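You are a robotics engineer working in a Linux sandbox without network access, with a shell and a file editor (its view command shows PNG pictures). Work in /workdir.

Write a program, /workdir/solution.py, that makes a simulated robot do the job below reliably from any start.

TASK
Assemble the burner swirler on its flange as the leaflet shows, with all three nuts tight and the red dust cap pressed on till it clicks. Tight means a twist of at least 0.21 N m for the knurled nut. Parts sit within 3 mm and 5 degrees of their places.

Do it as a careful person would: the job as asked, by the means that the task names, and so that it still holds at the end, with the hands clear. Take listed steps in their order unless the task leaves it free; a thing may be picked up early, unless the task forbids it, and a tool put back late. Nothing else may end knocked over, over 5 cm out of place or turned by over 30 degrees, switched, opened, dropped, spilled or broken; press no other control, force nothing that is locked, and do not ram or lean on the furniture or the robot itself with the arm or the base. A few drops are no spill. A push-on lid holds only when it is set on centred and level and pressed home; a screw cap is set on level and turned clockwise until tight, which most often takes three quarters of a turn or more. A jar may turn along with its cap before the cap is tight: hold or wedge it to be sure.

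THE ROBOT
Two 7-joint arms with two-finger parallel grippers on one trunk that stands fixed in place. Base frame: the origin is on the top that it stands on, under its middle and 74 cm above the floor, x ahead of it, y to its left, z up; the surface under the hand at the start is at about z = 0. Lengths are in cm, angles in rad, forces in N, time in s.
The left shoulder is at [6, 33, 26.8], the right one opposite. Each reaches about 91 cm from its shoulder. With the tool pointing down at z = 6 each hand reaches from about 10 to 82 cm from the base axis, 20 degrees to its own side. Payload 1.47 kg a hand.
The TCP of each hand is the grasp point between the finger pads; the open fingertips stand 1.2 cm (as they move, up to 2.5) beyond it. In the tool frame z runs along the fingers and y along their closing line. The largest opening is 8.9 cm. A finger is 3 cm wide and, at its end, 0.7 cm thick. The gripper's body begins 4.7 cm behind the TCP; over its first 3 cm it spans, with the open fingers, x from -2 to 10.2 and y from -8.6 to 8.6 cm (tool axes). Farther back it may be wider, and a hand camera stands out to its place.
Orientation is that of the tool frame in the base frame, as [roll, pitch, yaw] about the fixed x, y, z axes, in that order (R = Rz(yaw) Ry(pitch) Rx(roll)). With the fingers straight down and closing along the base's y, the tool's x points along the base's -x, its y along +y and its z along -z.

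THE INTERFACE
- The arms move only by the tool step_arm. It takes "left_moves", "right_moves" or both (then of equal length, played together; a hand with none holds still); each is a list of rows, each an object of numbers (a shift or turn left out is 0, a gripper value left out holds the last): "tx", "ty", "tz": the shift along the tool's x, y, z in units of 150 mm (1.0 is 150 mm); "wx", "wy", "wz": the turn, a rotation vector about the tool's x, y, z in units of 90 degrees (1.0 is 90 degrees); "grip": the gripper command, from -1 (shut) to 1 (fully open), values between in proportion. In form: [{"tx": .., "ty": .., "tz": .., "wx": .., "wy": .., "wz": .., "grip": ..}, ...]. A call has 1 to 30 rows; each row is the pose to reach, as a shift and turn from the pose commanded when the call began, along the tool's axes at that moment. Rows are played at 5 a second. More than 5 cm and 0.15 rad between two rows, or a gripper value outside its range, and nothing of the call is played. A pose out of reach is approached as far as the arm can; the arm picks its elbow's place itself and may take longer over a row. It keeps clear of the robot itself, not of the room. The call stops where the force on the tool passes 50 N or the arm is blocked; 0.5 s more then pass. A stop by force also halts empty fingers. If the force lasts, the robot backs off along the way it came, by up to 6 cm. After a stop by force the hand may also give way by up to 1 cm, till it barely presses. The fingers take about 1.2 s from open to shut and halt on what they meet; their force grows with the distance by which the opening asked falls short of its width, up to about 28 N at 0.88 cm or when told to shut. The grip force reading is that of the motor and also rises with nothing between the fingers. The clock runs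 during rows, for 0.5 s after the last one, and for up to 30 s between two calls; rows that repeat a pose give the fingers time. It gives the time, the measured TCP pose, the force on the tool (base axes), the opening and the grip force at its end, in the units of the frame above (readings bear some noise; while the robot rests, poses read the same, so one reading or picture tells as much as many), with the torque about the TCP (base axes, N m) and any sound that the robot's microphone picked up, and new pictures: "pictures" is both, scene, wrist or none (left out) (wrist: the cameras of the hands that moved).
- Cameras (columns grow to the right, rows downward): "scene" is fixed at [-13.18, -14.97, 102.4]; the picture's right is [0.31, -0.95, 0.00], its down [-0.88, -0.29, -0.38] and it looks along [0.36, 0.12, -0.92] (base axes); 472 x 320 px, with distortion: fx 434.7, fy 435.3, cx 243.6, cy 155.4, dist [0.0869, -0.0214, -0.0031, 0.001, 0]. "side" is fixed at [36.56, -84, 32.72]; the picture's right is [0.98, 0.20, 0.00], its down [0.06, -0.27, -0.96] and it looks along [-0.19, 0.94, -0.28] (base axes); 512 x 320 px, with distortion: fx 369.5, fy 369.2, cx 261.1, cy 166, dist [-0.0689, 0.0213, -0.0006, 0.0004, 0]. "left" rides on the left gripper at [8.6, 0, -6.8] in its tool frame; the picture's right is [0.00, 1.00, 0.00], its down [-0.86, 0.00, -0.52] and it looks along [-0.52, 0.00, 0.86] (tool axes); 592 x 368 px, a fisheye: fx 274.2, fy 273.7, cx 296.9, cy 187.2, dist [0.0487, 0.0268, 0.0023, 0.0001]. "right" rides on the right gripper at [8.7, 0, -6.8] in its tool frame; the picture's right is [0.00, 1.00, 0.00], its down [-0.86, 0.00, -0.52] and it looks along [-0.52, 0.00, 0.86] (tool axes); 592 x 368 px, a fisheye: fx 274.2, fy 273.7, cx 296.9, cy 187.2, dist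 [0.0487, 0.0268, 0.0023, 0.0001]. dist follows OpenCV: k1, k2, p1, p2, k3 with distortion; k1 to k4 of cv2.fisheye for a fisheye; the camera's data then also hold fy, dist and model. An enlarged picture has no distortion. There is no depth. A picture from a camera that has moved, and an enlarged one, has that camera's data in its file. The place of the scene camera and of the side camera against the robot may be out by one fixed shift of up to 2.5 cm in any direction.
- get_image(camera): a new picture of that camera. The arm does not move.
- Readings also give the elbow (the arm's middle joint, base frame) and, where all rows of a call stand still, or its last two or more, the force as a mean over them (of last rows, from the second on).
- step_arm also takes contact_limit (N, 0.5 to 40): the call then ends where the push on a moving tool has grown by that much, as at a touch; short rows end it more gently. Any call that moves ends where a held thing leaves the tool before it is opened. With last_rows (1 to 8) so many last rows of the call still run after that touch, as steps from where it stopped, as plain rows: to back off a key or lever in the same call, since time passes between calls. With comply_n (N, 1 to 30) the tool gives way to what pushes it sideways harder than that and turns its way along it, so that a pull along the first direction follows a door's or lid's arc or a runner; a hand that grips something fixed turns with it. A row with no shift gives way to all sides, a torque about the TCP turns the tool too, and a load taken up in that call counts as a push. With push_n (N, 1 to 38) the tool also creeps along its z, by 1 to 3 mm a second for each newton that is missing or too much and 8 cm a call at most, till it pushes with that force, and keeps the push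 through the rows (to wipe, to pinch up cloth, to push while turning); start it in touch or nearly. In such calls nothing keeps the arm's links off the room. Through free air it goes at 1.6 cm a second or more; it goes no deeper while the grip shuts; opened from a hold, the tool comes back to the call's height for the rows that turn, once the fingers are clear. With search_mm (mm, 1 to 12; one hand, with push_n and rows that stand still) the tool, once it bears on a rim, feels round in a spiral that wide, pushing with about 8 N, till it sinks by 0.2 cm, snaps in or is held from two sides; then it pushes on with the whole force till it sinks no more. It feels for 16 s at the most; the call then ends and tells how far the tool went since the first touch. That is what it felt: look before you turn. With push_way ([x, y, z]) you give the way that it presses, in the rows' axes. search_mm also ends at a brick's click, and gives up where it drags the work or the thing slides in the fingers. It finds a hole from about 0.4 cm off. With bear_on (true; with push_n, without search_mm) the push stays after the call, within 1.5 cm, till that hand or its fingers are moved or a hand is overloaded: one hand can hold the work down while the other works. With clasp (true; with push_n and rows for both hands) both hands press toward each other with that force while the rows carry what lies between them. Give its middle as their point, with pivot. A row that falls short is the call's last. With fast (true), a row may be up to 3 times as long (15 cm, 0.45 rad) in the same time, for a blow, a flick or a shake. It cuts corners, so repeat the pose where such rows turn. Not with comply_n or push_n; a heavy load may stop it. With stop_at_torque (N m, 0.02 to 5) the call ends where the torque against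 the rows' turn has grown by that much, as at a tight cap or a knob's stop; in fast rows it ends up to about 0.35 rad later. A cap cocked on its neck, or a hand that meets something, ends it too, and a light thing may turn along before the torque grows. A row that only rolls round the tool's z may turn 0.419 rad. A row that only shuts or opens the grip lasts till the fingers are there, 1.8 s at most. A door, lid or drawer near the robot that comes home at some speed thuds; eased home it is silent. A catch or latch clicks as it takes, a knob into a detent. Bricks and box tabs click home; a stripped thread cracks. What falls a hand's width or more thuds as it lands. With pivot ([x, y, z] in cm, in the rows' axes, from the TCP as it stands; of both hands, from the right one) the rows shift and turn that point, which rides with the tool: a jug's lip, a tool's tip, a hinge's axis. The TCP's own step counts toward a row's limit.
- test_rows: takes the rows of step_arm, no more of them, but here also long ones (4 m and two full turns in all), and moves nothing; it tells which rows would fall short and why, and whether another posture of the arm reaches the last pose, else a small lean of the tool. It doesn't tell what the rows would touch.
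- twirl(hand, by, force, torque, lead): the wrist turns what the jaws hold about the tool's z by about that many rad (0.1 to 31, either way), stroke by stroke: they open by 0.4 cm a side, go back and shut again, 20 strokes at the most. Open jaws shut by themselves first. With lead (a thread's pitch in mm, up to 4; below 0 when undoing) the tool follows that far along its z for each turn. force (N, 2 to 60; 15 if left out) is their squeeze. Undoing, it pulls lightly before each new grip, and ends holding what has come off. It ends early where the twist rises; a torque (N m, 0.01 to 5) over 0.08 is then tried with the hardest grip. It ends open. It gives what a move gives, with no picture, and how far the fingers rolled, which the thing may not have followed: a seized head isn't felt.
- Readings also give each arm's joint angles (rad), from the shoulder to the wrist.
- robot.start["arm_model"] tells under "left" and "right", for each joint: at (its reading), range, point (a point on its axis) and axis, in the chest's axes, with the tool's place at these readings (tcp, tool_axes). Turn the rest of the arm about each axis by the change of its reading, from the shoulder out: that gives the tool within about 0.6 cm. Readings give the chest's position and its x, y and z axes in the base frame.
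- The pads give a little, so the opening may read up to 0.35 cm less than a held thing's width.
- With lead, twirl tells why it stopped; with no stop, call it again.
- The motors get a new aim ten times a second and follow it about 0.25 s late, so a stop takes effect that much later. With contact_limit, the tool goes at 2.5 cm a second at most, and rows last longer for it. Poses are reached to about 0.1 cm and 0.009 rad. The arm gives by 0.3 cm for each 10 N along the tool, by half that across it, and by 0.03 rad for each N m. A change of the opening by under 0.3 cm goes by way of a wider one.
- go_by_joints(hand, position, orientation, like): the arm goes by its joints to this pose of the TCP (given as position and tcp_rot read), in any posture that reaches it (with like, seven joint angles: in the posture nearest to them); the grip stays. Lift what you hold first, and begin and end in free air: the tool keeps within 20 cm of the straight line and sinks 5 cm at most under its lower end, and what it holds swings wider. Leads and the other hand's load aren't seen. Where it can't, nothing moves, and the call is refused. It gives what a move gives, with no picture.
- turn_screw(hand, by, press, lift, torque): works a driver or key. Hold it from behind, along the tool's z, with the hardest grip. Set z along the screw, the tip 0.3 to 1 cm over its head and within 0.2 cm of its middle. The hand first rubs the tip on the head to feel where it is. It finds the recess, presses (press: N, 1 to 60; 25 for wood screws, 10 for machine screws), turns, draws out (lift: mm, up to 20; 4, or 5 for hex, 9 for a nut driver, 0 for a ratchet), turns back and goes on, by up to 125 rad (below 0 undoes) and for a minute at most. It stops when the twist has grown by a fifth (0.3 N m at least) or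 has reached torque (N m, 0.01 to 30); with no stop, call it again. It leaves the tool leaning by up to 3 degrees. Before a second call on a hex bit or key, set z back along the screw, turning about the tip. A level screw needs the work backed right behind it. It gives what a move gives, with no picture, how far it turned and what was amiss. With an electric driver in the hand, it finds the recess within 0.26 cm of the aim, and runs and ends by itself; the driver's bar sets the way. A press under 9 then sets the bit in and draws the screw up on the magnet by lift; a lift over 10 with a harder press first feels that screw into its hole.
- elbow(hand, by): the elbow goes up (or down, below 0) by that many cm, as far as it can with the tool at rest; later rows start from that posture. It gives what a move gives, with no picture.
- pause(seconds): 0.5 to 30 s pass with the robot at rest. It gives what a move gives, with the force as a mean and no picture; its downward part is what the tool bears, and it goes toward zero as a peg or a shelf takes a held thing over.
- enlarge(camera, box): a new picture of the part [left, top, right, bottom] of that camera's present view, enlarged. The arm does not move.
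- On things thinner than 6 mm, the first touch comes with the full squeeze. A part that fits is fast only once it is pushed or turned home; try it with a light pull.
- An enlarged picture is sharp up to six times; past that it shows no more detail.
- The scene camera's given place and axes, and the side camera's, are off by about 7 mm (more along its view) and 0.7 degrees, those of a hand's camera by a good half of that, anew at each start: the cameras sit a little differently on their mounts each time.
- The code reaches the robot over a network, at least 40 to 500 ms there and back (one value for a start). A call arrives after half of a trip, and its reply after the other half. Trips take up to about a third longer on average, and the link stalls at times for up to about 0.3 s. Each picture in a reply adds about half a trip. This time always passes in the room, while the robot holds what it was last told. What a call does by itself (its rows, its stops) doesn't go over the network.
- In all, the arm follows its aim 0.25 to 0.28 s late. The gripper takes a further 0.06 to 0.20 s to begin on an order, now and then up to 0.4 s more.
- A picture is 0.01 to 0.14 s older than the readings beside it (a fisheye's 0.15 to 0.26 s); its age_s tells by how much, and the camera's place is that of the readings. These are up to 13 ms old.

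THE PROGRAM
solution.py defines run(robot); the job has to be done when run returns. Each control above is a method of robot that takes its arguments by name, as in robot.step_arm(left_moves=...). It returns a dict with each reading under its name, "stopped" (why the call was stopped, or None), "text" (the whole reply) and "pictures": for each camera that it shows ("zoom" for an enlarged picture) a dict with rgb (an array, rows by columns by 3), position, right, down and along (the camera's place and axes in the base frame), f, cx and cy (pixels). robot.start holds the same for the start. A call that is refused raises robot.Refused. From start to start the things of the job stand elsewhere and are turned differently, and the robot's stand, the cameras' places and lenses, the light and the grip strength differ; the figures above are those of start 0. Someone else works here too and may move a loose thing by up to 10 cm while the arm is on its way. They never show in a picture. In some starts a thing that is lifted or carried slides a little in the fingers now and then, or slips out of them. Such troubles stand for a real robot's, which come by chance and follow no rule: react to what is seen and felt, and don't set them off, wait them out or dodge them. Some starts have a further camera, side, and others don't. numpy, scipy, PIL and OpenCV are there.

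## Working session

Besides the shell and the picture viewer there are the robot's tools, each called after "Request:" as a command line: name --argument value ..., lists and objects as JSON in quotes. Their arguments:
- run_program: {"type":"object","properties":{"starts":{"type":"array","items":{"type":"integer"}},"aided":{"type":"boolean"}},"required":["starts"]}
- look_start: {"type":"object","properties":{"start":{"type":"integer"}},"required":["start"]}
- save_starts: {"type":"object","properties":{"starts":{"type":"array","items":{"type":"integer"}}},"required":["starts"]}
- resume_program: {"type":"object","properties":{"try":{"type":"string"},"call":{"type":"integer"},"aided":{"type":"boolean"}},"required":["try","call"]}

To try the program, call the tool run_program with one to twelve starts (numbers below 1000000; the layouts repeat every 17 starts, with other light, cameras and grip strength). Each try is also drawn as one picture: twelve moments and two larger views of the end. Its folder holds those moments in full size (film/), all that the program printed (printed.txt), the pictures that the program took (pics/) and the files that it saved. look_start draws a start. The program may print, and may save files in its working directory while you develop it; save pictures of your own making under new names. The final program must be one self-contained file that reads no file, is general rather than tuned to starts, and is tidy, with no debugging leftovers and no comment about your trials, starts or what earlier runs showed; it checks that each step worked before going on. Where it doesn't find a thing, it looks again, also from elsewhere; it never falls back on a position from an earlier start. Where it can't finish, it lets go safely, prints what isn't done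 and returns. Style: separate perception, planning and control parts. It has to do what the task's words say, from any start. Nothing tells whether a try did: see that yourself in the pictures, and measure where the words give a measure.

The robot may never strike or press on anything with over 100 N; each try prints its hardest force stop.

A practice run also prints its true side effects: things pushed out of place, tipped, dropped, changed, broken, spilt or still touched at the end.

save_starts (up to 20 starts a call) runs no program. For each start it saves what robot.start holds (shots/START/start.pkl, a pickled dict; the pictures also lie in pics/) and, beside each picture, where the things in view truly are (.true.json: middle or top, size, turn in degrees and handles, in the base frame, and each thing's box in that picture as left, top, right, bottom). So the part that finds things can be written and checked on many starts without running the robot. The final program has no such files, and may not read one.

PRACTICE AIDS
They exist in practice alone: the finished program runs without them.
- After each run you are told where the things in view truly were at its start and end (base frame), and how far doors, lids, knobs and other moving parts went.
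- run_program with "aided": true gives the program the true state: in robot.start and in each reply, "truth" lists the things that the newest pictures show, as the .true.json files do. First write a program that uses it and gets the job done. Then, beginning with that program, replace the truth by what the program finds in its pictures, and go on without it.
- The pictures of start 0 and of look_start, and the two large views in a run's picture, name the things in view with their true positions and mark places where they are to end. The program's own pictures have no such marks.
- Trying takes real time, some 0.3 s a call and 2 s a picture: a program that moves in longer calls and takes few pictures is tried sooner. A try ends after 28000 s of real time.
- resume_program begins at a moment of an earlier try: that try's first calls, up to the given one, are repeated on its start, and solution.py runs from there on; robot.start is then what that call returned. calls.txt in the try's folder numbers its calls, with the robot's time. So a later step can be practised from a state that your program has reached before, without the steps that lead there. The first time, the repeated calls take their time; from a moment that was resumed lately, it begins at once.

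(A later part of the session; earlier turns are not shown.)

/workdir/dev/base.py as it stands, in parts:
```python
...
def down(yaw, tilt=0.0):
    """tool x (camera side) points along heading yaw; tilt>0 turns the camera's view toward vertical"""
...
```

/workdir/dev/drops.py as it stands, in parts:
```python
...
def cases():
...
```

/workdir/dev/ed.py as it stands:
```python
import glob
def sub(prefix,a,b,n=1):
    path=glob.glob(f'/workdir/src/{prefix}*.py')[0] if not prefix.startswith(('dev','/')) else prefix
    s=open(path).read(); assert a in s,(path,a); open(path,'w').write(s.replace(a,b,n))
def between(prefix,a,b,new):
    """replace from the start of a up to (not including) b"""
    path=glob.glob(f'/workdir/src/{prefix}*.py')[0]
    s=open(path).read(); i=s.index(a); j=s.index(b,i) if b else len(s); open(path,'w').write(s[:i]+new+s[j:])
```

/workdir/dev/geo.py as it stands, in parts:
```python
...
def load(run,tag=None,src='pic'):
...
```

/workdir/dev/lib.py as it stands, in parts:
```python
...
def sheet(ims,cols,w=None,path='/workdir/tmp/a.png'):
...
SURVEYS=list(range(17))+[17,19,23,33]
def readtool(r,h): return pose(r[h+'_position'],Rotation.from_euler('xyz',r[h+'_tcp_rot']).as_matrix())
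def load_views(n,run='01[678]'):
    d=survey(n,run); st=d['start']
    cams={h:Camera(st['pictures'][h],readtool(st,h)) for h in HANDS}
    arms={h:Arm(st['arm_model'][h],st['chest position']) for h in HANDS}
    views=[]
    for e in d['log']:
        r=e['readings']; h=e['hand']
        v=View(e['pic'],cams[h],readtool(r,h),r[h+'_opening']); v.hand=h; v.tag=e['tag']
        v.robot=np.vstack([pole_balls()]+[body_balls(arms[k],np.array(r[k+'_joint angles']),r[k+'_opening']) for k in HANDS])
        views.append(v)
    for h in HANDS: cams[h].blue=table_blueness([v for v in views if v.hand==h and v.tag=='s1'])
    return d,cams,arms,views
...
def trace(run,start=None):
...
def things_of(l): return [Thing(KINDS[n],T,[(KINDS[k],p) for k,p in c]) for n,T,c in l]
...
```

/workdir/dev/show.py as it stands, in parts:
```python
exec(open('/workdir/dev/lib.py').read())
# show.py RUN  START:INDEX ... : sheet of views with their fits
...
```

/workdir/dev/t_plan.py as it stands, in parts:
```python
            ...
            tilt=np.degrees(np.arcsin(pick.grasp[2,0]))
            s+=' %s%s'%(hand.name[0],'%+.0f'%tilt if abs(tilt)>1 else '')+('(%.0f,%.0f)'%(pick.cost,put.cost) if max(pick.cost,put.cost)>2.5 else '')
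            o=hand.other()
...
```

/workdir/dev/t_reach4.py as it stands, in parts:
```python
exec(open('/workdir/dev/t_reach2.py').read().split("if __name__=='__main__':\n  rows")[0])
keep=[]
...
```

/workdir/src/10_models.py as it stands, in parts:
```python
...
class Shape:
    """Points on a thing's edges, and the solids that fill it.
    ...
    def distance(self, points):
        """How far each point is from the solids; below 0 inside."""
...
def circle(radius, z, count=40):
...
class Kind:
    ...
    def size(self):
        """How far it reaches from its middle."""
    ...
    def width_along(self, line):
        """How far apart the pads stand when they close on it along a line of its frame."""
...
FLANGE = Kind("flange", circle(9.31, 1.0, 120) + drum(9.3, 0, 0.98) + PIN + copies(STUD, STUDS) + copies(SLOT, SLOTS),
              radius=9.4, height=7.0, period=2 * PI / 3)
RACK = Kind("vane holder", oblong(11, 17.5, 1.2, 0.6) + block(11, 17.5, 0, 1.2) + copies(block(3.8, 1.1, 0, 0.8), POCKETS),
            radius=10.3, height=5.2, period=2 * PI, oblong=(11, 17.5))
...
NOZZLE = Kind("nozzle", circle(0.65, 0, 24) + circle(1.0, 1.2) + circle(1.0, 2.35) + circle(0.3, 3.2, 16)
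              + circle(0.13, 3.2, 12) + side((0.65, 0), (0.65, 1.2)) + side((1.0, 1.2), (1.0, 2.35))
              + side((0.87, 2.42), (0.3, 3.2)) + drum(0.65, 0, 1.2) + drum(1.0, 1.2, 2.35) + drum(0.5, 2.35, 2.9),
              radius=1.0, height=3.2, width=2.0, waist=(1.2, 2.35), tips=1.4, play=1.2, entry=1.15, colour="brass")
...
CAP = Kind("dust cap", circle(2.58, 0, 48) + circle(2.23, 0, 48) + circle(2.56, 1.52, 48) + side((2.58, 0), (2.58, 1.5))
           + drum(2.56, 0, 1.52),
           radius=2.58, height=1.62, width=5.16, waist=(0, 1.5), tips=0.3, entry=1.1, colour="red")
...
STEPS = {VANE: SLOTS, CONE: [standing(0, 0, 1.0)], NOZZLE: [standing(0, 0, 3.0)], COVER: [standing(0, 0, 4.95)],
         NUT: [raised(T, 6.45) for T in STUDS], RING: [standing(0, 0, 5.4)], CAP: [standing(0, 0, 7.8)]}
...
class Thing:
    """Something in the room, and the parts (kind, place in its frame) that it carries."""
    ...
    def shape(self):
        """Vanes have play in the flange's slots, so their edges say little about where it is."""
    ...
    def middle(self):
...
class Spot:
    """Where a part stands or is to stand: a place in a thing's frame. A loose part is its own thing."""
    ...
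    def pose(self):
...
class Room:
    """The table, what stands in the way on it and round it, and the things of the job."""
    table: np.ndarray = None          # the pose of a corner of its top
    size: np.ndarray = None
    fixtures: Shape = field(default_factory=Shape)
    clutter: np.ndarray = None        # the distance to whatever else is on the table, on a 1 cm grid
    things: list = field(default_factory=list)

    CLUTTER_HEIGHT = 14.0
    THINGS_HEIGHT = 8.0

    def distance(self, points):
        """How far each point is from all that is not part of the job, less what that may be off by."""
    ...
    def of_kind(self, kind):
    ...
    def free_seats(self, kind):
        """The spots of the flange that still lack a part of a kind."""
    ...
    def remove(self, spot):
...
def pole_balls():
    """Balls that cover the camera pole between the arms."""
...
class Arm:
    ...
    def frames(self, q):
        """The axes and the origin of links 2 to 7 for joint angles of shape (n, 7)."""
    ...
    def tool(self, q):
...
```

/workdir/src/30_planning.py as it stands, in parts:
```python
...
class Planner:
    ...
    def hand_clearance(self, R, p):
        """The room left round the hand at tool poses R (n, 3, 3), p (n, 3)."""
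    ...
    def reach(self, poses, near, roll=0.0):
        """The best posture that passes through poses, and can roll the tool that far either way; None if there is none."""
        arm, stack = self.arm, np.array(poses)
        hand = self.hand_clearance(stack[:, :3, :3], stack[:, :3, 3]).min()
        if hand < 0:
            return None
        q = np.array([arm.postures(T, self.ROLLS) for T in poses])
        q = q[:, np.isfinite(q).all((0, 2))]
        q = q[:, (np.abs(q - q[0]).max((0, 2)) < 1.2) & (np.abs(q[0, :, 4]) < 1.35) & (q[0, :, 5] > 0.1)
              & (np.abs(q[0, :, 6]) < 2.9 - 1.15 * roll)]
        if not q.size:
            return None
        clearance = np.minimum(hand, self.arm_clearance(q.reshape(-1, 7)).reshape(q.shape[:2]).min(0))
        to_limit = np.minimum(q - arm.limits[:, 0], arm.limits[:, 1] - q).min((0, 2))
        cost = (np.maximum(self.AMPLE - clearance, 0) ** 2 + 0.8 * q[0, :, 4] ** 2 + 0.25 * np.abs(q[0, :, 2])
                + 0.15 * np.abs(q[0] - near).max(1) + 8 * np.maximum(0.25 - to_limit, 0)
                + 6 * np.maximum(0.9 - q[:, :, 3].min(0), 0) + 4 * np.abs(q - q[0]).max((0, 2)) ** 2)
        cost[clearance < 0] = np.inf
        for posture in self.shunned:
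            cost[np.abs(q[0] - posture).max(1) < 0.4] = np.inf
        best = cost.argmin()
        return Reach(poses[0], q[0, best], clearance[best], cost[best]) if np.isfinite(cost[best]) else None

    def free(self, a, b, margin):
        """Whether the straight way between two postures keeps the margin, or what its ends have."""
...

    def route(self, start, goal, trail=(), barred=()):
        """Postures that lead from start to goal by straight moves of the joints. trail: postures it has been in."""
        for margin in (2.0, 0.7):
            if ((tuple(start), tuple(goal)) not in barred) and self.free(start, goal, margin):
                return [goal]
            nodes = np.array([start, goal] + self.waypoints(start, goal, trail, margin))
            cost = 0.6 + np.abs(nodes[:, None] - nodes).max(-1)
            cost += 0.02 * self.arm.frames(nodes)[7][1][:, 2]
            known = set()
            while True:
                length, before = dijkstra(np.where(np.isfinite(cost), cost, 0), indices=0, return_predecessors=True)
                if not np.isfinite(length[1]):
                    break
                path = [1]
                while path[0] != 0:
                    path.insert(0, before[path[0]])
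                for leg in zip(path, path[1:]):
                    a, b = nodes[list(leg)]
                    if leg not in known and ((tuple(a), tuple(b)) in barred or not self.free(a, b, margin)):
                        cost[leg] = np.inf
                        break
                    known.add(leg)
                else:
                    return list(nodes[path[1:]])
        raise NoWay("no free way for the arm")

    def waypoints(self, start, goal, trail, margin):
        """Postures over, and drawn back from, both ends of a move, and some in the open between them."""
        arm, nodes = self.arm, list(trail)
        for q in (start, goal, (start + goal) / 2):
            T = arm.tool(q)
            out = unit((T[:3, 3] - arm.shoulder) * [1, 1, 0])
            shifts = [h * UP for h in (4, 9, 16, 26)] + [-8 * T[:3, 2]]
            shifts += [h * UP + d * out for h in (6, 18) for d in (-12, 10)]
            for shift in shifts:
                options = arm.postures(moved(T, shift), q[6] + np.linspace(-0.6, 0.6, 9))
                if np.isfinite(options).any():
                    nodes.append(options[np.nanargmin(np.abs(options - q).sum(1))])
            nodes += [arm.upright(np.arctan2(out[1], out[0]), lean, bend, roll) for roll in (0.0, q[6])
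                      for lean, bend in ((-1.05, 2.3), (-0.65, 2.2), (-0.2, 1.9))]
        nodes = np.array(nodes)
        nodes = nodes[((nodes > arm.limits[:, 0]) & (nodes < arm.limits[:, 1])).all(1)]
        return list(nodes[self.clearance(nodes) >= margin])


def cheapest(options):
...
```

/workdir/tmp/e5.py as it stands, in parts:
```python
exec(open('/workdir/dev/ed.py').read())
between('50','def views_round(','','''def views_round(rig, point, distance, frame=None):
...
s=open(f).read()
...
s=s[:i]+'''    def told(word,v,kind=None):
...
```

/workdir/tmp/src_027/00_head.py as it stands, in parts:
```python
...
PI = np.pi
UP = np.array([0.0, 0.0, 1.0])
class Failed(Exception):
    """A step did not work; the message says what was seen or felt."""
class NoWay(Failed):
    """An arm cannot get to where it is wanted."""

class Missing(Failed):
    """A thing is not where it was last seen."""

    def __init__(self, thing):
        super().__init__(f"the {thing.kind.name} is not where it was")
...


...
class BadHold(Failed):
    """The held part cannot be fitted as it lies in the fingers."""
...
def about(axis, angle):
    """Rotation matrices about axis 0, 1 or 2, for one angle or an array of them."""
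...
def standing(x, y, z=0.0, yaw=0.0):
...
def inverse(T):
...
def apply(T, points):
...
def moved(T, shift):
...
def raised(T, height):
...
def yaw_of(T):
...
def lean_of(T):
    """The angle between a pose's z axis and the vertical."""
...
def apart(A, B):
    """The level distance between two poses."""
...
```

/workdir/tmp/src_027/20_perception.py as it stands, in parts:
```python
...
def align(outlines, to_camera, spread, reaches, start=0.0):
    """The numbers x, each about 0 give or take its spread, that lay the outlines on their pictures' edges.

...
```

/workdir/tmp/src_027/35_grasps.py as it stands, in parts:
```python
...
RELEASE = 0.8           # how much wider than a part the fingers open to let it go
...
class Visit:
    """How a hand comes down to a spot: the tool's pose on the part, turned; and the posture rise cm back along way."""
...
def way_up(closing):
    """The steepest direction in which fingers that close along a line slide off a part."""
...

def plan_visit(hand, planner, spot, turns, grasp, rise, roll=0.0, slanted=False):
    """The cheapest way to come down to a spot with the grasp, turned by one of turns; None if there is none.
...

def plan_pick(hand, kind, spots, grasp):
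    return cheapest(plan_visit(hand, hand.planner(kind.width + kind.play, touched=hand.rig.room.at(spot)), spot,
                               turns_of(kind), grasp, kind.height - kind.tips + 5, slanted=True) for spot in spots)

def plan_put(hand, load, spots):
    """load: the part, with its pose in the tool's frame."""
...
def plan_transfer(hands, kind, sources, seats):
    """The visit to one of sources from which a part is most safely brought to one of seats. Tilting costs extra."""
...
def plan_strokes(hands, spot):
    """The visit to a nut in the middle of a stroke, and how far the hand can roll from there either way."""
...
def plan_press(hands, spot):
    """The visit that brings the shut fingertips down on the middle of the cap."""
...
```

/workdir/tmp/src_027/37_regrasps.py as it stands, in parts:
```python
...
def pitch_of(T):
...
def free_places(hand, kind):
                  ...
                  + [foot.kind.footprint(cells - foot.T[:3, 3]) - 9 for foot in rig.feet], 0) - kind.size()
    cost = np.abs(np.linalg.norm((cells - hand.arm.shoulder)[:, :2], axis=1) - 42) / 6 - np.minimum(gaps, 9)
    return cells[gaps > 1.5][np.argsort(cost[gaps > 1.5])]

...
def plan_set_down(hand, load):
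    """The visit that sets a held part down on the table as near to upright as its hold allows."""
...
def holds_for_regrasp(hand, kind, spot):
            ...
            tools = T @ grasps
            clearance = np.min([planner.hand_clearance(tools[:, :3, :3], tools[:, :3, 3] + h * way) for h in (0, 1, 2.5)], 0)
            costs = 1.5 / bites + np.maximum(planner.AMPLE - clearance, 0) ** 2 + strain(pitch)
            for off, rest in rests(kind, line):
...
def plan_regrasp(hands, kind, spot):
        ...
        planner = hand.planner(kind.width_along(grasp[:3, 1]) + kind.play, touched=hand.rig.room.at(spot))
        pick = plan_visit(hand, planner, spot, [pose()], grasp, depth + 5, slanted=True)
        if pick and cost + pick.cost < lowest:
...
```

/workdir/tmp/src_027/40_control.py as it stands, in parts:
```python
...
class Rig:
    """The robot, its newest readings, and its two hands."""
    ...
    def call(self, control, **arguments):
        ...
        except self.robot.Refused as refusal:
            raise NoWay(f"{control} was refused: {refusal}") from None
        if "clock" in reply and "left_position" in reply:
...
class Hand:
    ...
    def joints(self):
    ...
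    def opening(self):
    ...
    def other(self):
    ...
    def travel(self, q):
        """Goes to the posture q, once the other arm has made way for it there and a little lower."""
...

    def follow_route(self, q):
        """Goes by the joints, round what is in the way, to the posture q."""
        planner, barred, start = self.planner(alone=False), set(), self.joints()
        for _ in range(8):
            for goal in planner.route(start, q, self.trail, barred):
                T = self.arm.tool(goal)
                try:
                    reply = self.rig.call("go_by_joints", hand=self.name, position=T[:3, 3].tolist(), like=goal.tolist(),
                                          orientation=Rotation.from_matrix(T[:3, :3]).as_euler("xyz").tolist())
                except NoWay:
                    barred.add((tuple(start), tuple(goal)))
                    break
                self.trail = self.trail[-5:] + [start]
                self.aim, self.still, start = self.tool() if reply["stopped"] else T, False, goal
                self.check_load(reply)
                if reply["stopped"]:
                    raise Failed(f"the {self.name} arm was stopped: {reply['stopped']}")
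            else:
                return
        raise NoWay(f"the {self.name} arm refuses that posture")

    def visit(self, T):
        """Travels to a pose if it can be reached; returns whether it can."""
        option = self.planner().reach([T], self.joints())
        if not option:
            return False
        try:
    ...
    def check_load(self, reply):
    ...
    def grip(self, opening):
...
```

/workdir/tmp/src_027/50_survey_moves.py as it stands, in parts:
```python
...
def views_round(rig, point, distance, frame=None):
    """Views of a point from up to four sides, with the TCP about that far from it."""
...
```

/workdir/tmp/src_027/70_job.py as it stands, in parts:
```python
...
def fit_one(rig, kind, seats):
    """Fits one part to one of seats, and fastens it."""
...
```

```bash
cd /workdir; cat > tmp/e.py <<'EOF'
exec(open('/workdir/dev/ed.py').read())
sub('30','''    def route(self, start''','''    def pieces(self, a, b):
        """Postures that cut a move of the joints till the tool strays and sinks little; else the robot finds a way of its own."""
        share = np.linspace(0, 1, 21)[:, None]
        p = self.arm.frames(a + (b - a) * share)[7][1]
        if np.linalg.norm(p - p[0] - (p[-1] - p[0]) * share, axis=1).max() < 15 and p[:, 2].min() > p[[0, -1], 2].min() - 3:
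            return [b]
        return self.pieces(a, (a + b) / 2) + self.pieces((a + b) / 2, b)

    def route(self, start''')
between('40','    def follow_route(self, q):','    def visit(self, T):','''    def follow_route(self, q):
        """Goes by the joints, round what is in the way, to the posture q."""
        planner, barred, here = self.planner(alone=False), set(), self.joints()
        for _ in range(5):
            try:
                for corner in planner.route(here, q, self.trail, barred):
                    self.trail = self.trail[-7:] + [here]
                    for goal in planner.pieces(here, corner):
                        self.swing(goal)
                        here = goal
                return
            except Refusal:
                barred.add((tuple(here), tuple(corner)))
        raise NoWay(f"the {self.name} arm refuses that posture")

    def swing(self, q):
        """Goes straight, by the joints, to the posture q."""
        T = self.arm.tool(q)
        reply = self.rig.call("go_by_joints", hand=self.name, position=T[:3, 3].tolist(), like=q.tolist(),
                              orientation=Rotation.from_matrix(T[:3, :3]).as_euler("xyz").tolist())
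        self.aim, self.still = self.tool() if reply["stopped"] else T, False
        self.check_load(reply)
        if reply["stopped"]:
            raise Failed(f"the {self.name} arm was stopped: {reply['stopped']}")

''')
sub('40','raise NoWay(f"{control} was refused','raise Refusal(f"{control} was refused')
sub('00','''class Missing(Failed):''','''class Refusal(NoWay):
    """The robot has turned a move down."""


class Missing(Failed):''')
between('35','def plan_visit(','def plan_pick(','''def ways_off(T):
    """The directions in which open fingers at T may leave a loose part: as steeply as can be, or back along the tool."""
    steepest = way_up(T[:3, 1])
    return [way for way in [steepest] + [-T[:3, 2]] * int(steepest @ -T[:3, 2] < 0.98) if way[2] > 0.65]


def plan_visit(hand, planner, spot, turns, grasp, rise, roll=0.0, loose=False):
    """The cheapest way to come down to a spot with the grasp, turned by one of turns; None if there is none.

    loose: the part lies free, so that the hand need not come straight down."""
    options = []
    for turn in turns:
        T = spot.pose() @ turn @ grasp
        for order, way in enumerate(ways_off(T) if loose else [UP]):
            reach = T[2, 2] < -0.25 and planner.reach([moved(T, rise * share * way) for share in (1, 0.5, 0.2, 0)], hand.joints(), roll)
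            if reach:
                options.append(Visit(hand, spot, turn, grasp, rise, way, reach.q,
                                     reach.cost + 0.5 * order + 0.01 * apart(T, pose(hand.arm.shoulder))))
    return cheapest(options)


''')
sub('35',"kind.height - kind.tips + 5, slanted=True) for spot in spots)","kind.height - kind.tips + 5, loose=spot.thing.kind is kind)\n                    for spot in spots)")
sub('37',"depth + 5, slanted=True)","depth + 5, loose=True)")
sub('37','''            clearance = np.min([planner.hand_clearance(tools[:, :3, :3], tools[:, :3, 3] + h * way) for h in (0, 1, 2.5)], 0)
''','''            clearance = np.max([np.min([planner.hand_clearance(tools[:, :3, :3], tools[:, :3, 3] + h * off) for h in (0, 1, 2.5)], 0)
                                for off in ways_off(tools[0])], 0)
''')
EOF
python3 tmp/e.py
cat > dev/fake.py <<'EOF'
exec(open('/workdir/dev/lib.py').read())
class FakeRobot: pass
def rig_of(d,S=None):
    S=S or d['states'][0]; r=FakeRobot(); r.start=d['start']; rig=Rig(r); rig.readings=dict(S['readings'])
    rig.room=Room(S['table'],S['size'],Shape(drums=S['fixtures'][0],blocks=S['fixtures'][1]),S['clutter'],things_of(S['things']))
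    for h in rig.hands: h.aim=h.tool(); h.resting=S.get('resting',{}).get(h.name,False); h.camera.mount,h.camera.blue=S['cams'][h.name]
    return rig
LOG=[]; STAT={'legs':0}
def _swing(s,q):
    T=s.arm.tool(q); r=s.rig.readings; STAT['legs']+=1
    r[s.name+'_joint angles']=q; r[s.name+'_position']=T[:3,3]; r[s.name+'_tcp_rot']=Rotation.from_matrix(T[:3,:3]).as_euler('xyz'); s.aim=T
Hand.swing=_swing
Hand.grip=lambda s,w:s.rig.readings.update({s.name+'_opening':w})
Hand.look=lambda s,p=None:None
def deg(v): return '%s%.0f'%(v.hand.name[0],np.degrees(pitch_of(v.tool())))+('/' if v.way[2]<.99 else '')+('c%.0f'%v.cost if v.cost>2.5 else '')
def take(visit,kind):
    h=visit.hand; w=kind.width_along((visit.turn@visit.grasp)[:3,1]); h.grip(w+kind.play); LOG.append(deg(visit)); h.travel(visit.q); h.grip(w)
    h.rig.room.remove(visit.spot); h.load=Thing(kind,inverse(visit.turn@visit.grasp))
def put(hand,seats):
    kind=hand.load.kind; v=plan_put(hand,hand.load,seats)
    if not v: raise BadHold('noput')
    hand.travel(v.q); hand.load=None; hand.grip(hand.opening()+RELEASE); v.spot.thing.carries.append((kind,v.spot.place)); LOG.append('>c%.0f'%v.cost if v.cost>2.5 else '>'); return v.spot
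def set_down(hand):
    kind=hand.load.kind; v=plan_set_down(hand,hand.load); LOG.append('_'+deg(v)+'(%.0f,%.0f)'%tuple(v.spot.pose()[:2,3])); hand.travel(v.q); hand.load=None
    T=v.spot.thing.T
    if lean_of(T)<.4: T=standing(*T[:2,3],0,yaw_of(T))
    if kind.reversible and T[2,2]<-.5: T=T@pose(kind.height*UP,about(0,PI))
    LOG.append('L%.0f'%np.degrees(lean_of(T))); STAT['laid']=Thing(kind,raised(T,-apply(T,kind.shape.points)[:,2].min())); return STAT['laid']
def examine(rig,kind,middle):
    n=len(views_round(rig,middle,9+1.8*kind.size()))
    if n<4: LOG.append('views%d'%n)
    return STAT['laid']
def tighten(rig,spot):
    v,roll=plan_strokes(rig.hands,spot); v.hand.grip(3.5); v.hand.travel(v.q); LOG.append('t%s%.1f'%(v.hand.name[0],roll))
def press_cap(rig,spot):
    v=plan_press(rig.hands,spot); v.hand.grip(0); v.hand.travel(v.q); LOG.append('p')
def back_off(hand): pass
def find_again(rig,thing): LOG.append('refind')
_rec=recover
def recover(rig,trouble):
    import io,contextlib
    LOG.append('!'+str(trouble)[:22]+'!')
    with contextlib.redirect_stdout(io.StringIO()): _rec(rig,trouble)
def layout_trace(n):
    for f in sorted(glob.glob('/workdir/runs/*/trace.pkl'),reverse=True):
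        if int(f.split('start')[1].split('/')[0])%17==n:
            d=pickle.load(open(f,'rb')); d.pop('log')
            if d['states'] and len(d['states'][0]['things'])>=10 and 'failed' not in d['states'][0]: return d
EOF
cat > dev/t_job.py <<'EOF'
exec(open('/workdir/dev/fake.py').read())
TRIES=6
for n in map(int,sys.argv[1:]):
    d=layout_trace(n)
    if not d: print(n,'no state'); continue
    rig=rig_of(d); t0=time.time(); out=''; STAT['legs']=0
    for kind in STEPS:
        LOG.clear()
        try:
            while seats:=rig.room.free_seats(kind): fit_one(rig,kind,seats)
        except Failed as e: LOG.append('FAIL')
        out+=' | '+' '.join(LOG).replace(' >','>')
        for h in rig.hands: h.load=None
    print(n,out.replace('l0> ','').replace('r0> ',''),'legs',STAT['legs'],'%.0fs'%(time.time()-t0),flush=True)
EOF
export OMP_NUM_THREADS=1; (python3 dev/t_job.py 0 2 6 16 3 7 8 1 4 > tmp/j1.txt 2>&1 &  python3 dev/t_job.py 5 9 10 11 12 13 14 15 > tmp/j2.txt 2>&1; wait); cut -c1-600 tmp/j1.txt tmp/j2.txt
```

```text
0  | r-12> r-12> r0c4> r-20c3> r-28> r-28c3> | | l-12c3> | | l0c3> tl1.6 l12> tr1.6 r-27/c10 _r-27(46,-44) L0 tr1.2 | r-28c5> | p legs 85 33s
2  | l0c3> l0c3> l0c3> l0c3> l0c4> l-12> l-12>c3 | l-20c4> | l-20> | | tr1.6 tl1.6 l-35/c4 _l-35(25,-5) L0 tr1.6 | | p legs 62 35s
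6  | | l18c3 _l18(37,62) L0 | | | tr1.6 l-28> tl1.6 l-35/c6 _l-35(37,62) L0 tr1.6 | | l0c3 !no free way for the ar! l0c3 !no free way for the ar! l0c3 !no free way for the ar! l0c3 !no free way for the ar! l0c3 !no free way for the ar! l0c3 FAIL legs 64 90s
16  | l0>c3 | | | | tl1.6 r0c3> tr1.6 r-35/c7 _r-35(-25,-5) L0 tr1.6 | | p legs 79 43s
3  | r12> l0c3> l0c3>c3 | | r-28> | | tr1.6 tr1.6 l0>c3 tr1.6 | l-12c4> | p legs 56 17s
7  | r0c3> r0c3> l0c4> l-12> l-12c3> l-12c4> l-20c3> r-28> l-27 _l-27(-6,62) L0 l0>c4 | l0>c3 | l0>c3 | | tl1.6 l-12> tr1.6 r-36c3> tr1.6 | l0c3> | p legs 74 46s
8  | | | | | tl1.6 tr1.6 r-28> tr1.6 | | l0c3> p legs 65 21s
1  | | | | | tl1.6 l0c3> tl1.6 tr1.6 | | p legs 48 14s
4  | r0c3> l0c3> l0c3> l0c4> l12c3> l-12c3> l-12c3> l-12c3>c3 | l0>c3 | | | tl1.6 tr1.6 tr1.6 | | p legs 49 20s
5  | l0c3> l0c3> l0c3> l0c4> l0c4> r0c4> l-12c3> l-12c3> l-12c3> | | | | tl1.6 tl1.6 r0c3> tr1.6 | l0c4> | l0c5> p legs 58 21s
9  | l0>c3 l0>c3 l0>c3 l0>c3 | | | | tl1.6 tl1.6 r0c3> tr1.6 | | l-28c3> p legs 55 19s
10  | | | | | tl1.6 tl1.6 r0c4> tr1.6 | | p legs 55 16s
11  | | | | | tl1.6 tl1.6 r-12> tr1.6 | l-12c4> | l0c3> p legs 62 24s
12  | l-12> l-12c3> l-12c3> r-20> l-20c3> l-28> l-28> | | | | tr1.6 tl1.6 l-20> tr1.6 | | p legs 60 21s
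13  | | | | | tl1.6 tr1.6 tr1.6 | l-20> | p legs 52 18s
14  | l0c3> l0c3> l-12> l0c4>c3 l-12> l-12c3>c3 l-20> l-12c3>c4 | l0>c3 | l0>c3 | r0c4> | tr1.6 tr1.6 tr1.6 | l-20c4> | l-20c4> p legs 54 24s
15  | | l0c3> | | | tl1.6 tl1.6 tr1.6 | | p legs 46 12s
```

```bash
cd /workdir; cat >> dev/fake.py <<'EOF'
def plan_view(rig,marks=(),scale=4.5,size=(620,700)):
    room=rig.room; ys,xs=np.mgrid[:size[0],:size[1]]; P=np.stack([85-ys/scale,85-xs/scale,0*xs+1.],-1); im=np.full(size+(3,),255,np.uint8)
    p=apply(inverse(room.table),P); im[(p[...,:2]>0).all(-1)&(p[...,:2]<room.size).all(-1)]=(200,220,245)
    im[room.distance(P+20*UP)<-.7]=(190,190,190); im[room.distance(P)<-.7]=(120,120,120)
    px=lambda q:(int((85-q[1])*scale),int((85-q[0])*scale))
    for t in room.things+rig.feet:
        for q in apply(t.T,t.shape().points)[::2] if len(t.shape().points) else apply(t.T,circle(t.kind.radius,0).points): cv2.circle(im,px(q),0,(200,0,0) if t.kind is CAP else (0,0,0),-1)
    for balls,col in marks:
        for b in balls: cv2.circle(im,px(b),int(b[3]*scale),col,1)
    return im
EOF
cat > tmp/t.py <<'EOF'
exec(open('/workdir/dev/fake.py').read())
d=layout_trace(6); rig=rig_of(d); cap=rig.room.of_kind(CAP)[0]; print(cap.T[:3,3])
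v=plan_transfer(rig.hands,CAP,[Spot(cap)],rig.room.free_seats(CAP)); h=v.hand; h.grip(6.8); print(v.q,h.joints())
try: h.travel(v.q); print('ok')
except NoWay as e: print(e)
sheet([plan_view(rig,[(h.balls(v.q),(0,160,0)),(h.other().balls(),(0,0,255)),(pole_balls(),(255,0,255))])],1)
EOF
OMP_NUM_THREADS=1 python3 tmp/t.py
```

```text
[  1.86 -10.86   0.  ]
[ 0.41  0.42  1.27  2.3  -0.58  0.8   1.31] [ 0.72  0.09 -0.76  1.7   0.07  1.38  0.73]
ok
```

View /workdir/tmp/a.png

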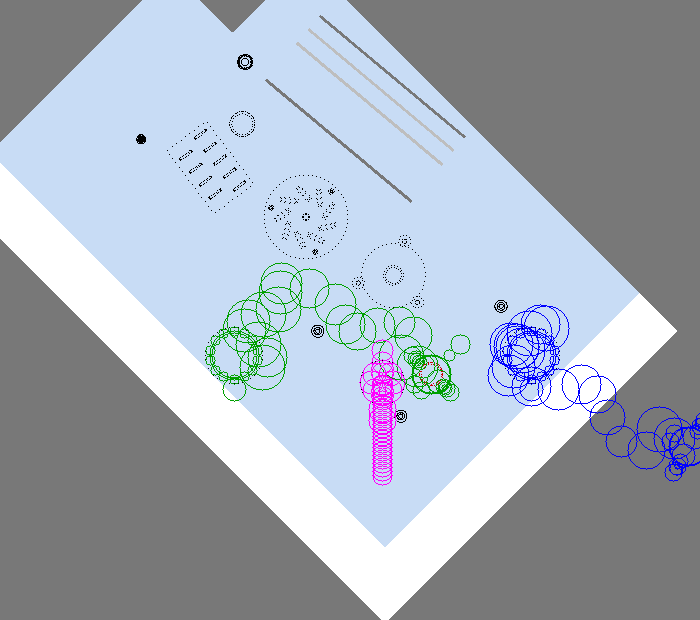

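```bash
cd /workdir; cat > tmp/e.py <<'EOF'
exec(open('/workdir/dev/ed.py').read())
between('30','    def route(self, start','    def waypoints(self','''    def route(self, start, goal, trail=(), barred=()):
        """Postures that lead from start to goal by straight moves of the joints. trail: postures it has been in."""
        if (tuple(start), tuple(goal)) not in barred and self.free(start, goal, 2.0):
            return [goal]
        for margin, explore in ((2.0, False), (1.5, True), (0.7, True)):
            nodes = self.waypoints(start, goal, trail, margin)
            if path := self.shortest(np.array([start, goal] + nodes), margin, barred):
                return path
            if explore and (nodes := self.explore(start, goal, margin)):
                if path := self.shortest(np.array([start, goal] + nodes), margin - 0.2, barred):
                    return path
        raise NoWay("no free way for the arm")

    def shortest(self, nodes, margin, barred):
        """The shortest free way from the first of some postures to the second, by way of the others; None if there is none."""
        cost = 0.6 + np.abs(nodes[:, None] - nodes).max(-1) + 0.02 * self.arm.frames(nodes)[7][1][:, 2]
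        known = set()
        while True:
            length, before = dijkstra(np.where(np.isfinite(cost), cost, 0), indices=0, return_predecessors=True)
            if not np.isfinite(length[1]):
                return None
            path = [1]
            while path[0] != 0:
                path.insert(0, before[path[0]])
            for leg in zip(path, path[1:]):
                a, b = nodes[list(leg)]
                if leg not in known and ((tuple(a), tuple(b)) in barred or not self.free(a, b, margin)):
                    cost[leg] = np.inf
                    break
                known.add(leg)
            else:
                return list(nodes[path[1:]])

    def explore(self, start, goal, margin):
        """Postures that join start and goal, from two random trees that grow toward each other; none if these do not meet."""
        low = np.maximum(np.minimum(start, goal) - 1.1, self.arm.limits[:, 0])
        high = np.minimum(np.maximum(start, goal) + 1.1, self.arm.limits[:, 1])
        trees = [[[start]], [[goal]]]   # each branch holds the whole way from its root
        for target in np.random.default_rng(0).uniform(low, high, (500, 7)):
            ends = []
            for tree in trees:
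                branch = min(tree, key=lambda branch: np.linalg.norm((branch[-1] - target)[:6]))
                way = np.linspace(branch[-1], target, int(np.abs(target - branch[-1]).max() / 0.035) + 2)
                clearance = self.clearance(way)
                count = np.argmin(np.r_[clearance >= min(margin, clearance[0] - 1e-6), False])
                if count < min(4, len(way)):
                    break
                target = way[count - 1 if count == len(way) else count * 3 // 4]
                tree.append(branch + [target])
                ends.append(tree[-1])
            if len(ends) == 2 and np.allclose(ends[0][-1], ends[1][-1]):
                return ends[0][1:] + ends[1][1:-1]
            trees.reverse()
        return []

''')
sub('30',"(q[0, :, 5] > 0.1)\n              & (np.abs(q[0, :, 6]) < 2.9 - 1.15 * roll)]","(q[0, :, 5] > 0.1)\n              & (np.abs(q[0, :, 2]) < 1.9) & (np.abs(q[0, :, 6]) < 2.9 - 1.15 * roll)]")
EOF
python3 tmp/e.py
cat > dev/t_route.py <<'EOF'
exec(open('/workdir/dev/fake.py').read())
for f in sorted(glob.glob('/workdir/runs/02[5-9]_*/trace.pkl')):
    d=pickle.load(open(f,'rb')); d.pop('log'); seen=[]; out=''
    for S in d['states']:
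        if 'no free way' in S.get('failed',''):
            l=S['local']; q=l['goal']
            if any(np.abs(q-o).max()<1.2 for o in seen): continue
            rig=rig_of(d,S); h=min(rig.hands,key=lambda h:np.abs(h.joints()-l['start']).max()); seen.append(q); P=h.planner(alone=False); t=time.time()
            try: r='%d'%len(P.route(l['start'],q))
            except NoWay: r='NO(%.1f %.1f)'%tuple(P.clearance(np.array([l['start'],q])))
            out+=' %s%s %s %.0fs;'%(h.name[0],h.arm.tool(q)[:2,3].round(0),r,time.time()-t)
    if out: print(f.split('/')[-2],out,flush=True)
EOF
export OMP_NUM_THREADS=1; (python3 dev/t_route.py > tmp/j1.txt 2>&1 &  python3 dev/t_job.py 6 16 0 2 > tmp/j2.txt 2>&1; wait); cut -c1-600 tmp/j1.txt tmp/j2.txt
```

```text
025_start6  r[-16.  -9.] 3 5s;
026_start31  r[-5. 11.] 2 16s;
027_start0  l[ 1. 25.] 7 31s; l[ 1. 25.] 3 7s;
Traceback (most recent call last):
  File "/workdir/dev/t_route.py", line 6, in <module>
    l=S['local']; q=l['goal']
                    ~^^^^^^^^
KeyError: 'goal'
6  | | l18c3 _l18(37,62) L0 | | | tr1.6 l-28> tl1.6 l-35/c6 _l-35(37,62) L0 tr1.6 | | l0c3> p legs 74 51s
16  | l0>c3 | | | | tl1.6 r0c3> tr1.6 r-35/c7 _r-35(-25,-5) L0 tr1.6 | | p legs 83 57s
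0  | r-12> r-12> r0c4> r-20c3> r-28> r-28c3> | | l-12c3> | | l0c3> tl1.6 l12> tr1.6 r-27/c10 _r-27(46,-44) L0 tr1.2 | r-28c5> | p legs 86 40s
2  | l0c3> l0c3> l0c3> l0c3> l0c4> l-12> l-12>c3 | l-20c4> | l-20> | | tr1.6 tl1.6 l-35/c4 _l-35(25,-5) L0 tr1.6 | | p legs 62 30s
```

```bash
cd /workdir; sed -i "s/if 'no free way' in S.get('failed',''):/if 'no free way' in S.get('failed','') and 'goal' in S['local']:/" dev/t_route.py
cat > dev/cases.py <<'EOF'
# collects every state of the spill runs in which a loose part was not where the survey had it -> tmp/cases.pkl
exec(open('/workdir/dev/fake.py').read())
out=[]
for f in sorted(glob.glob('/workdir/runs/027_*/trace.pkl'))+sorted(glob.glob('/workdir/runs/03*_*/trace.pkl')):
    d=pickle.load(open(f,'rb')); d.pop('log'); tag=f.split('/')[-2].replace('_start','.')[1:]
    if not d['states']: continue
    for p in d['start']['pictures'].values(): p['rgb']=np.zeros(p['rgb'].shape,np.uint8)
    seen=[(n,T) for n,T,c in d['states'][0]['things']]
    for i,S in enumerate(d['states']):
        if 'failed' in S: continue
        for j,(n,T,c) in enumerate(S['things']):
            if n in('flange','vane holder') or any(n==m and np.abs(T-U).max()<.4 for m,U in seen): continue
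            seen.append((n,T)); out.append(dict(tag=f'{tag}.{i}',d=dict(start=d['start']),S=S,j=j))
pickle.dump(out,open('/workdir/tmp/cases.pkl','wb')); print(len(out))
EOF
cat > dev/t_cases.py <<'EOF'
exec(open('/workdir/dev/fake.py').read())
TRIES=6
def all_cases():
    for c in pickle.load(open('/workdir/tmp/cases.pkl','rb')):
        rig=rig_of(c['d'],c['S']); yield c['tag'],rig,rig.room.things[c['j']]
def run_case(tag,rig,th):
    kind=th.kind; room=rig.room; LOG.clear(); t0=time.time(); F=room.of_kind(FLANGE)[0]
    head='%s %s %s L%.0f:'%(tag,kind.name.split()[-1],th.middle().round(1),np.degrees(lean_of(th.T)))
    room.supplies=lambda k:[[Spot(t) for t in room.of_kind(k) if t is th or t is STAT.get('laid')]]
    for h in rig.hands: h.grip(8.9)
    try: fit_one(rig,kind,room.free_seats(kind)); ok='ok'
    except Failed as e: ok='FAIL'
    print(ok,head,' '.join(LOG).replace(' >','>')[:170],'%.0fs'%(time.time()-t0),flush=True)
if __name__=='__main__':
    a=sys.argv[1:]
    for i,(tag,rig,th) in enumerate(all_cases()):
        if a[0] in('even','odd'):
            if i%2!=(a[0]=='odd'): continue
        elif not any(x in(tag,th.kind.name.split()[-1]) for x in a): continue
        run_case(tag,rig,th)
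EOF
export OMP_NUM_THREADS=1; python3 dev/cases.py; python3 - <<'EOF'
exec(open('/workdir/dev/t_cases.py').read().split("if __name__")[0])
print('; '.join('%s %s %.0f,%.0f,%.1f L%.0f'%(tag[3:],th.kind.name.split()[-1][:4],*th.middle(),np.degrees(lean_of(th.T))) for tag,rig,th in all_cases() if lean_of(th.T)>.1 or th.T[2,3]>.2))
EOF
```

```text
104
0.2 vane 24,21,3.9 L0; 0.5 vane 23,22,3.6 L29; 0.8 vane 14,7,3.0 L0; 0.18 nozz 8,57,1.0 L90; 0.19 nozz 25,52,1.0 L90; 0.31 nut 35,3,0.8 L180; 1.2 vane 54,30,3.4 L65; 1.7 vane 48,29,1.4 L90; 1.38 vane -20,-3,0.3 L90; 1.45 cone 35,17,2.9 L159; 10.2 vane 52,30,4.0 L0; 10.5 vane 47,20,0.8 L73; 10.9 vane 21,18,1.6 L90; 11.2 vane 62,40,1.3 L58; 11.3 vane 37,60,0.3 L90; 11.8 vane 46,12,0.3 L90; 11.12 vane 25,20,1.2 L70; 11.24 cone 46,48,1.7 L106; 11.28 nozz 36,-6,1.0 L90; 11.46 nut 15,-16,0.8 L180; 16.2 vane 39,23,2.8 L42; 16.24 nozz 23,16,2.2 L114; 16.26 nozz -41,-9,1.0 L90; 2.2 vane 24,35,3.2 L0; 2.8 vane 33,26,3.0 L0; 2.12 cone -1,55,1.7 L108; 2.27 nozz 19,77,1.0 L90; 2.47 nut 46,4,0.8 L180; 3.6 vane 31,25,3.0 L0; 3.9 vane 31,28,1.6 L90; 3.16 nozz 42,37,1.0 L90; 3.18 nozz 34,27,1.0 L90; 3.19 nozz 58,-23,1.0 L90; 3.28 nut 37,-5,0.8 L180; 3.31 nut 47,-21,1.4 L90; 3.40 ring 30,11,7.3 L30; 5.2 vane 22,35,3.2 L0; 5.8 vane 19,29,1.6 L90; 5.15 nozz 50,47,1.0 L90; 5.32 cove 32,14,9.0 L0; 6.2 vane 56,43,1.1 L66; 6.7 vane 51,27,0.3 L90; 6.11 vane 39,17,1.9 L90; 7.2 vane 23,33,2.2 L90; 7.6 vane 23,35,3.1 L13; 7.8 vane 23,29,1.3 L72; 7.12 vane 23,19,3.0 L75; 7.19 cone 26,60,1.7 L105; 7.23 nozz 29,62,1.0 L90; 7.25 nozz 30,59,1.0 L90; 7.32 nut 21,-12,0.8 L180; 7.40 nut 24,-7,1.4 L90; 7.43 nut 41,-36,1.4 L90
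```

```bash
cd /workdir; cat > tmp/e.py <<'EOF'
exec(open('/workdir/dev/ed.py').read())
sub('37','''    cost = np.abs(np.linalg.norm((cells - hand.arm.shoulder)[:, :2], axis=1) - 42) / 6 - np.minimum(gaps, 9)
''','''    cost = (np.abs(np.linalg.norm((cells - hand.arm.shoulder)[:, :2], axis=1) - 42) / 6 - np.minimum(gaps, 9)
            + np.maximum(15 - cells[:, 0], 0) / 2)
''')
EOF
python3 tmp/e.py; export OMP_NUM_THREADS=1; (timeout 560 python3 dev/t_cases.py nozzle cone ring > tmp/j1.txt 2>&1 &  timeout 560 python3 dev/t_cases.py vane > tmp/j2.txt 2>&1; wait); cat tmp/j1.txt tmp/j2.txt | sed 's/  */ /g' | grep -v "L0: [lr][-0-9c]*>[c0-9]* [0-9]*s" | cut -c1-200
```

```text
FAIL 27.0.18 nozzle [ 8.4 56.8 1. ] L90: l10 _l10(25,50) L90 l10 _l10(25,50) L90 l10 _l10(25,50) L90 l10 _l10(25,50) L90 l10 _l10(25,50) L90 l10 _l10(25,50) L90 26s
FAIL 27.0.19 nozzle [25.1 51.8 1. ] L90: l10 _l10(25,50) L90 l10 _l10(25,50) L90 l10 _l10(25,50) L90 l10 _l10(25,50) L90 l10 _l10(25,50) L90 l10 _l10(25,50) L90 29s
ok 27.1.45 cone [35.1 17.1 2.9] L159: l-20/ _l-28(39,47) L180 l55 _l-35(37,43) L90 l-20 _l55(35,47) L0 l0> 112s
ok 27.11.24 cone [46.4 48. 1.7] L106: l55 _l-36(43,54) L0 l0> 10s
FAIL 27.11.28 nozzle [36.1 -6.3 1. ] L90: !the nozzle is not wher! refind !the nozzle is not wher! refind !the nozzle is not wher! refind !the nozzle is not wher! refind !the nozzle is not wher! refin
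ok 27.16.24 nozzle [23.3 15.6 2.2] L114: r3 _r27(28,-22) L90 r-28c7 _r-28(31,43) L90 r-35 _r55c8(28,-32) L0 l0> 52s
ok 27.16.26 nozzle [-41.4 -8.8 1. ] L90: l-27/c3 _l62(34,46) L0 l0> 21s
ok 27.2.12 cone [-1.2 55. 1.7] L108: l55/c3 _l-39(15,65) L0 l0> 7s
FAIL 27.2.27 nozzle [19.2 77.5 1. ] L90: !the nozzle is not wher! refind !the nozzle is not wher! refind !the nozzle is not wher! refind !the nozzle is not wher! refind !the nozzle is not wher! refind
ok 27.3.16 nozzle [41.6 37. 1. ] L90: r25c3 _r25(59,-22) L90 r-28 _r63(58,-38) L0 r0> 10s
ok 27.3.18 nozzle [33.5 26.7 1. ] L90: r25 _r25(60,-20) L90 l-27 _l63(16,61) L0 l0> 11s
ok 27.3.19 nozzle [ 58.3 -23.3 1. ] L90: l-35 _l55(19,61) L0 l0> 5s
ok 27.3.40 ring [29.6 10.9 7.3] L30: r18/ _r-4(46,-20) L0 r0> 69s
FAIL 27.5.15 nozzle [49.5 46.6 1. ] L90: !the nozzle is not wher! refind !the nozzle is not wher! refind !the nozzle is not wher! refind !the nozzle is not wher! refind !the nozzle is not wher! refind
FAIL 27.6.16 cone [37.1 61.7 1.6] L0: l10 _l10(37,62) L0 l2 _l2(37,62) L0 l10 _l10(37,62) L0 l10 _l10(37,62) L0 l10 _l10(37,62) L0 l10 _l10(37,62) L0 124s
ok 27.0.5 vane [22.9 21.9 3.6] L29: l28> 1s
ok 27.0.8 vane [13.5 7.4 3. ] L0: r40 _r40(46,-44) L0 r0> 30s
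ok 27.1.2 vane [54.2 30.1 3.4] L65: l37> 1s
ok 27.1.7 vane [47.6 29. 1.4] L90: l-20c5 _l70c3(35,60) L0 l0> 14s
ok 27.1.38 vane [-20.3 -2.9 0.3] L90: r63 _r-27(35,38) L0 l0> 18s
ok 27.10.5 vane [47.1 20.3 0.8] L73: l-12c5 _l60(39,55) L0 l0> 10s
ok 27.10.9 vane [21.4 17.5 1.6] L90: r-27 _r62(28,-32) L0 l0> 37s
ok 27.11.2 vane [61.8 40.3 1.3] L58: l2 _l34(34,60) L90 l-27 _l63(34,58) L0 l0> 11s
ok 27.11.3 vane [36.6 60.5 0.3] L90: l63c3 _l-28(36,60) L0 l0> 11s
ok 27.11.8 vane [45.9 11.9 0.3] L90: l-20c5 _l70(30,54) L0 l0> 7s
ok 27.11.12 vane [25.3 20.1 1.2] L70: l-20/ _l50(36,60) L0 l0> 8s
ok 27.16.2 vane [39.2 22.7 2.8] L42: l10/ _l10(39,59) L0 l0> 32s
ok 27.3.9 vane [30.5 28. 1.6] L90: r-35 _r55(55,-23) L0 r0> 25s
ok 27.5.8 vane [18.6 28.8 1.6] L90: r-20 _r70(53,-34) L0 r0> 21s
ok 27.6.2 vane [56.5 42.9 1.1] L66: l32c8 _l-33(37,62) L0 l0> 6s
ok 27.6.7 vane [51.2 26.5 0.3] L90: l-28 _l63(35,55) L0 l0> 6s
ok 27.6.11 vane [38.7 17. 1.9] L90: r10c5 _r35(29,-20) L90 l-27c3 _l63(35,55) L0 l0> 20s
ok 27.7.2 vane [23.3 32.7 2.2] L90: r-20 _r70(48,-31) L0 r0> 24s
ok 27.7.6 vane [22.5 35.3 3.1] L13: l-12/c3> 1s
ok 27.7.8 vane [22.7 28.9 1.3] L72: r-12/ _r58(48,-28) L0 r0> 11s
ok 27.7.12 vane [22.5 19.1 3. ] L75: r-20 _r55(48,-31) L0 r0> 33s
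```

```bash
cd /workdir; cat > tmp/t.py <<'EOF'
exec(open('/workdir/dev/t_cases.py').read().split("if __name__")[0])
ims=[]
for tag,rig,th in all_cases():
    if tag in('27.0.19','27.11.28','27.2.27','27.5.15') and th.kind is NOZZLE:
        m=th.middle(); ims.append(plan_view(rig,[([(*m,3)],(255,0,0)),([(*apply(th.T,[0,0,3.2]),.6)],(0,200,0))],scale=3.5,size=(400,600)))
        print(tag,m,'fixture dist',rig.room.fixtures.distance(m),'room',rig.room.distance(m[None]))
sheet(ims,2)
EOF
OMP_NUM_THREADS=1 python3 tmp/t.py; sed -n '/^def map_room/,/^def /p' src/25_survey.py | head -70
```

```text
27.0.19 [25.12 51.83  1.  ] fixture dist 15.56921518848904 room [14.77]
27.11.28 [36.07 -6.26  1.  ] fixture dist 1.8495102500554481 room [1.05]
27.2.27 [19.21 77.46  1.  ] fixture dist 5.54201227212782 room [4.74]
27.5.15 [49.5  46.62  1.  ] fixture dist 2.7551873547870973 room [1.96]
def map_room(views, feet, wanted, known=()):
    """The room as wide views show it, with up to so many more things of each wanted kind; and its top view.

    feet: where the robot itself stands on the table."""
    table, size = TopView(views, standing(-45, -85), (160, 200), 0.6).table()
    leaflets = TopView(views, table, size, 0.6).find(LEAFLET, 1)
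    for leaflet in leaflets:
        leaflet.T = leaflet.T @ standing(0, 0, 0, PI * (leaflet.T[:2, 0] @ leaflet.T[:2, 3] < 0))
    screens = sum((leaflet.solid() for leaflet in leaflets), Shape())
    top = TopView(views, table, size, 0.3, screens)
    things = list(known)
    for kind, count in wanted:
        things += top.find(kind, count, things + leaflets + feet)
    clutter = ndimage.zoom(top.clutter(things + leaflets + feet), top.cell, order=1)
    return Room(table, size, surroundings(table, size) + screens, clutter, things), top
```

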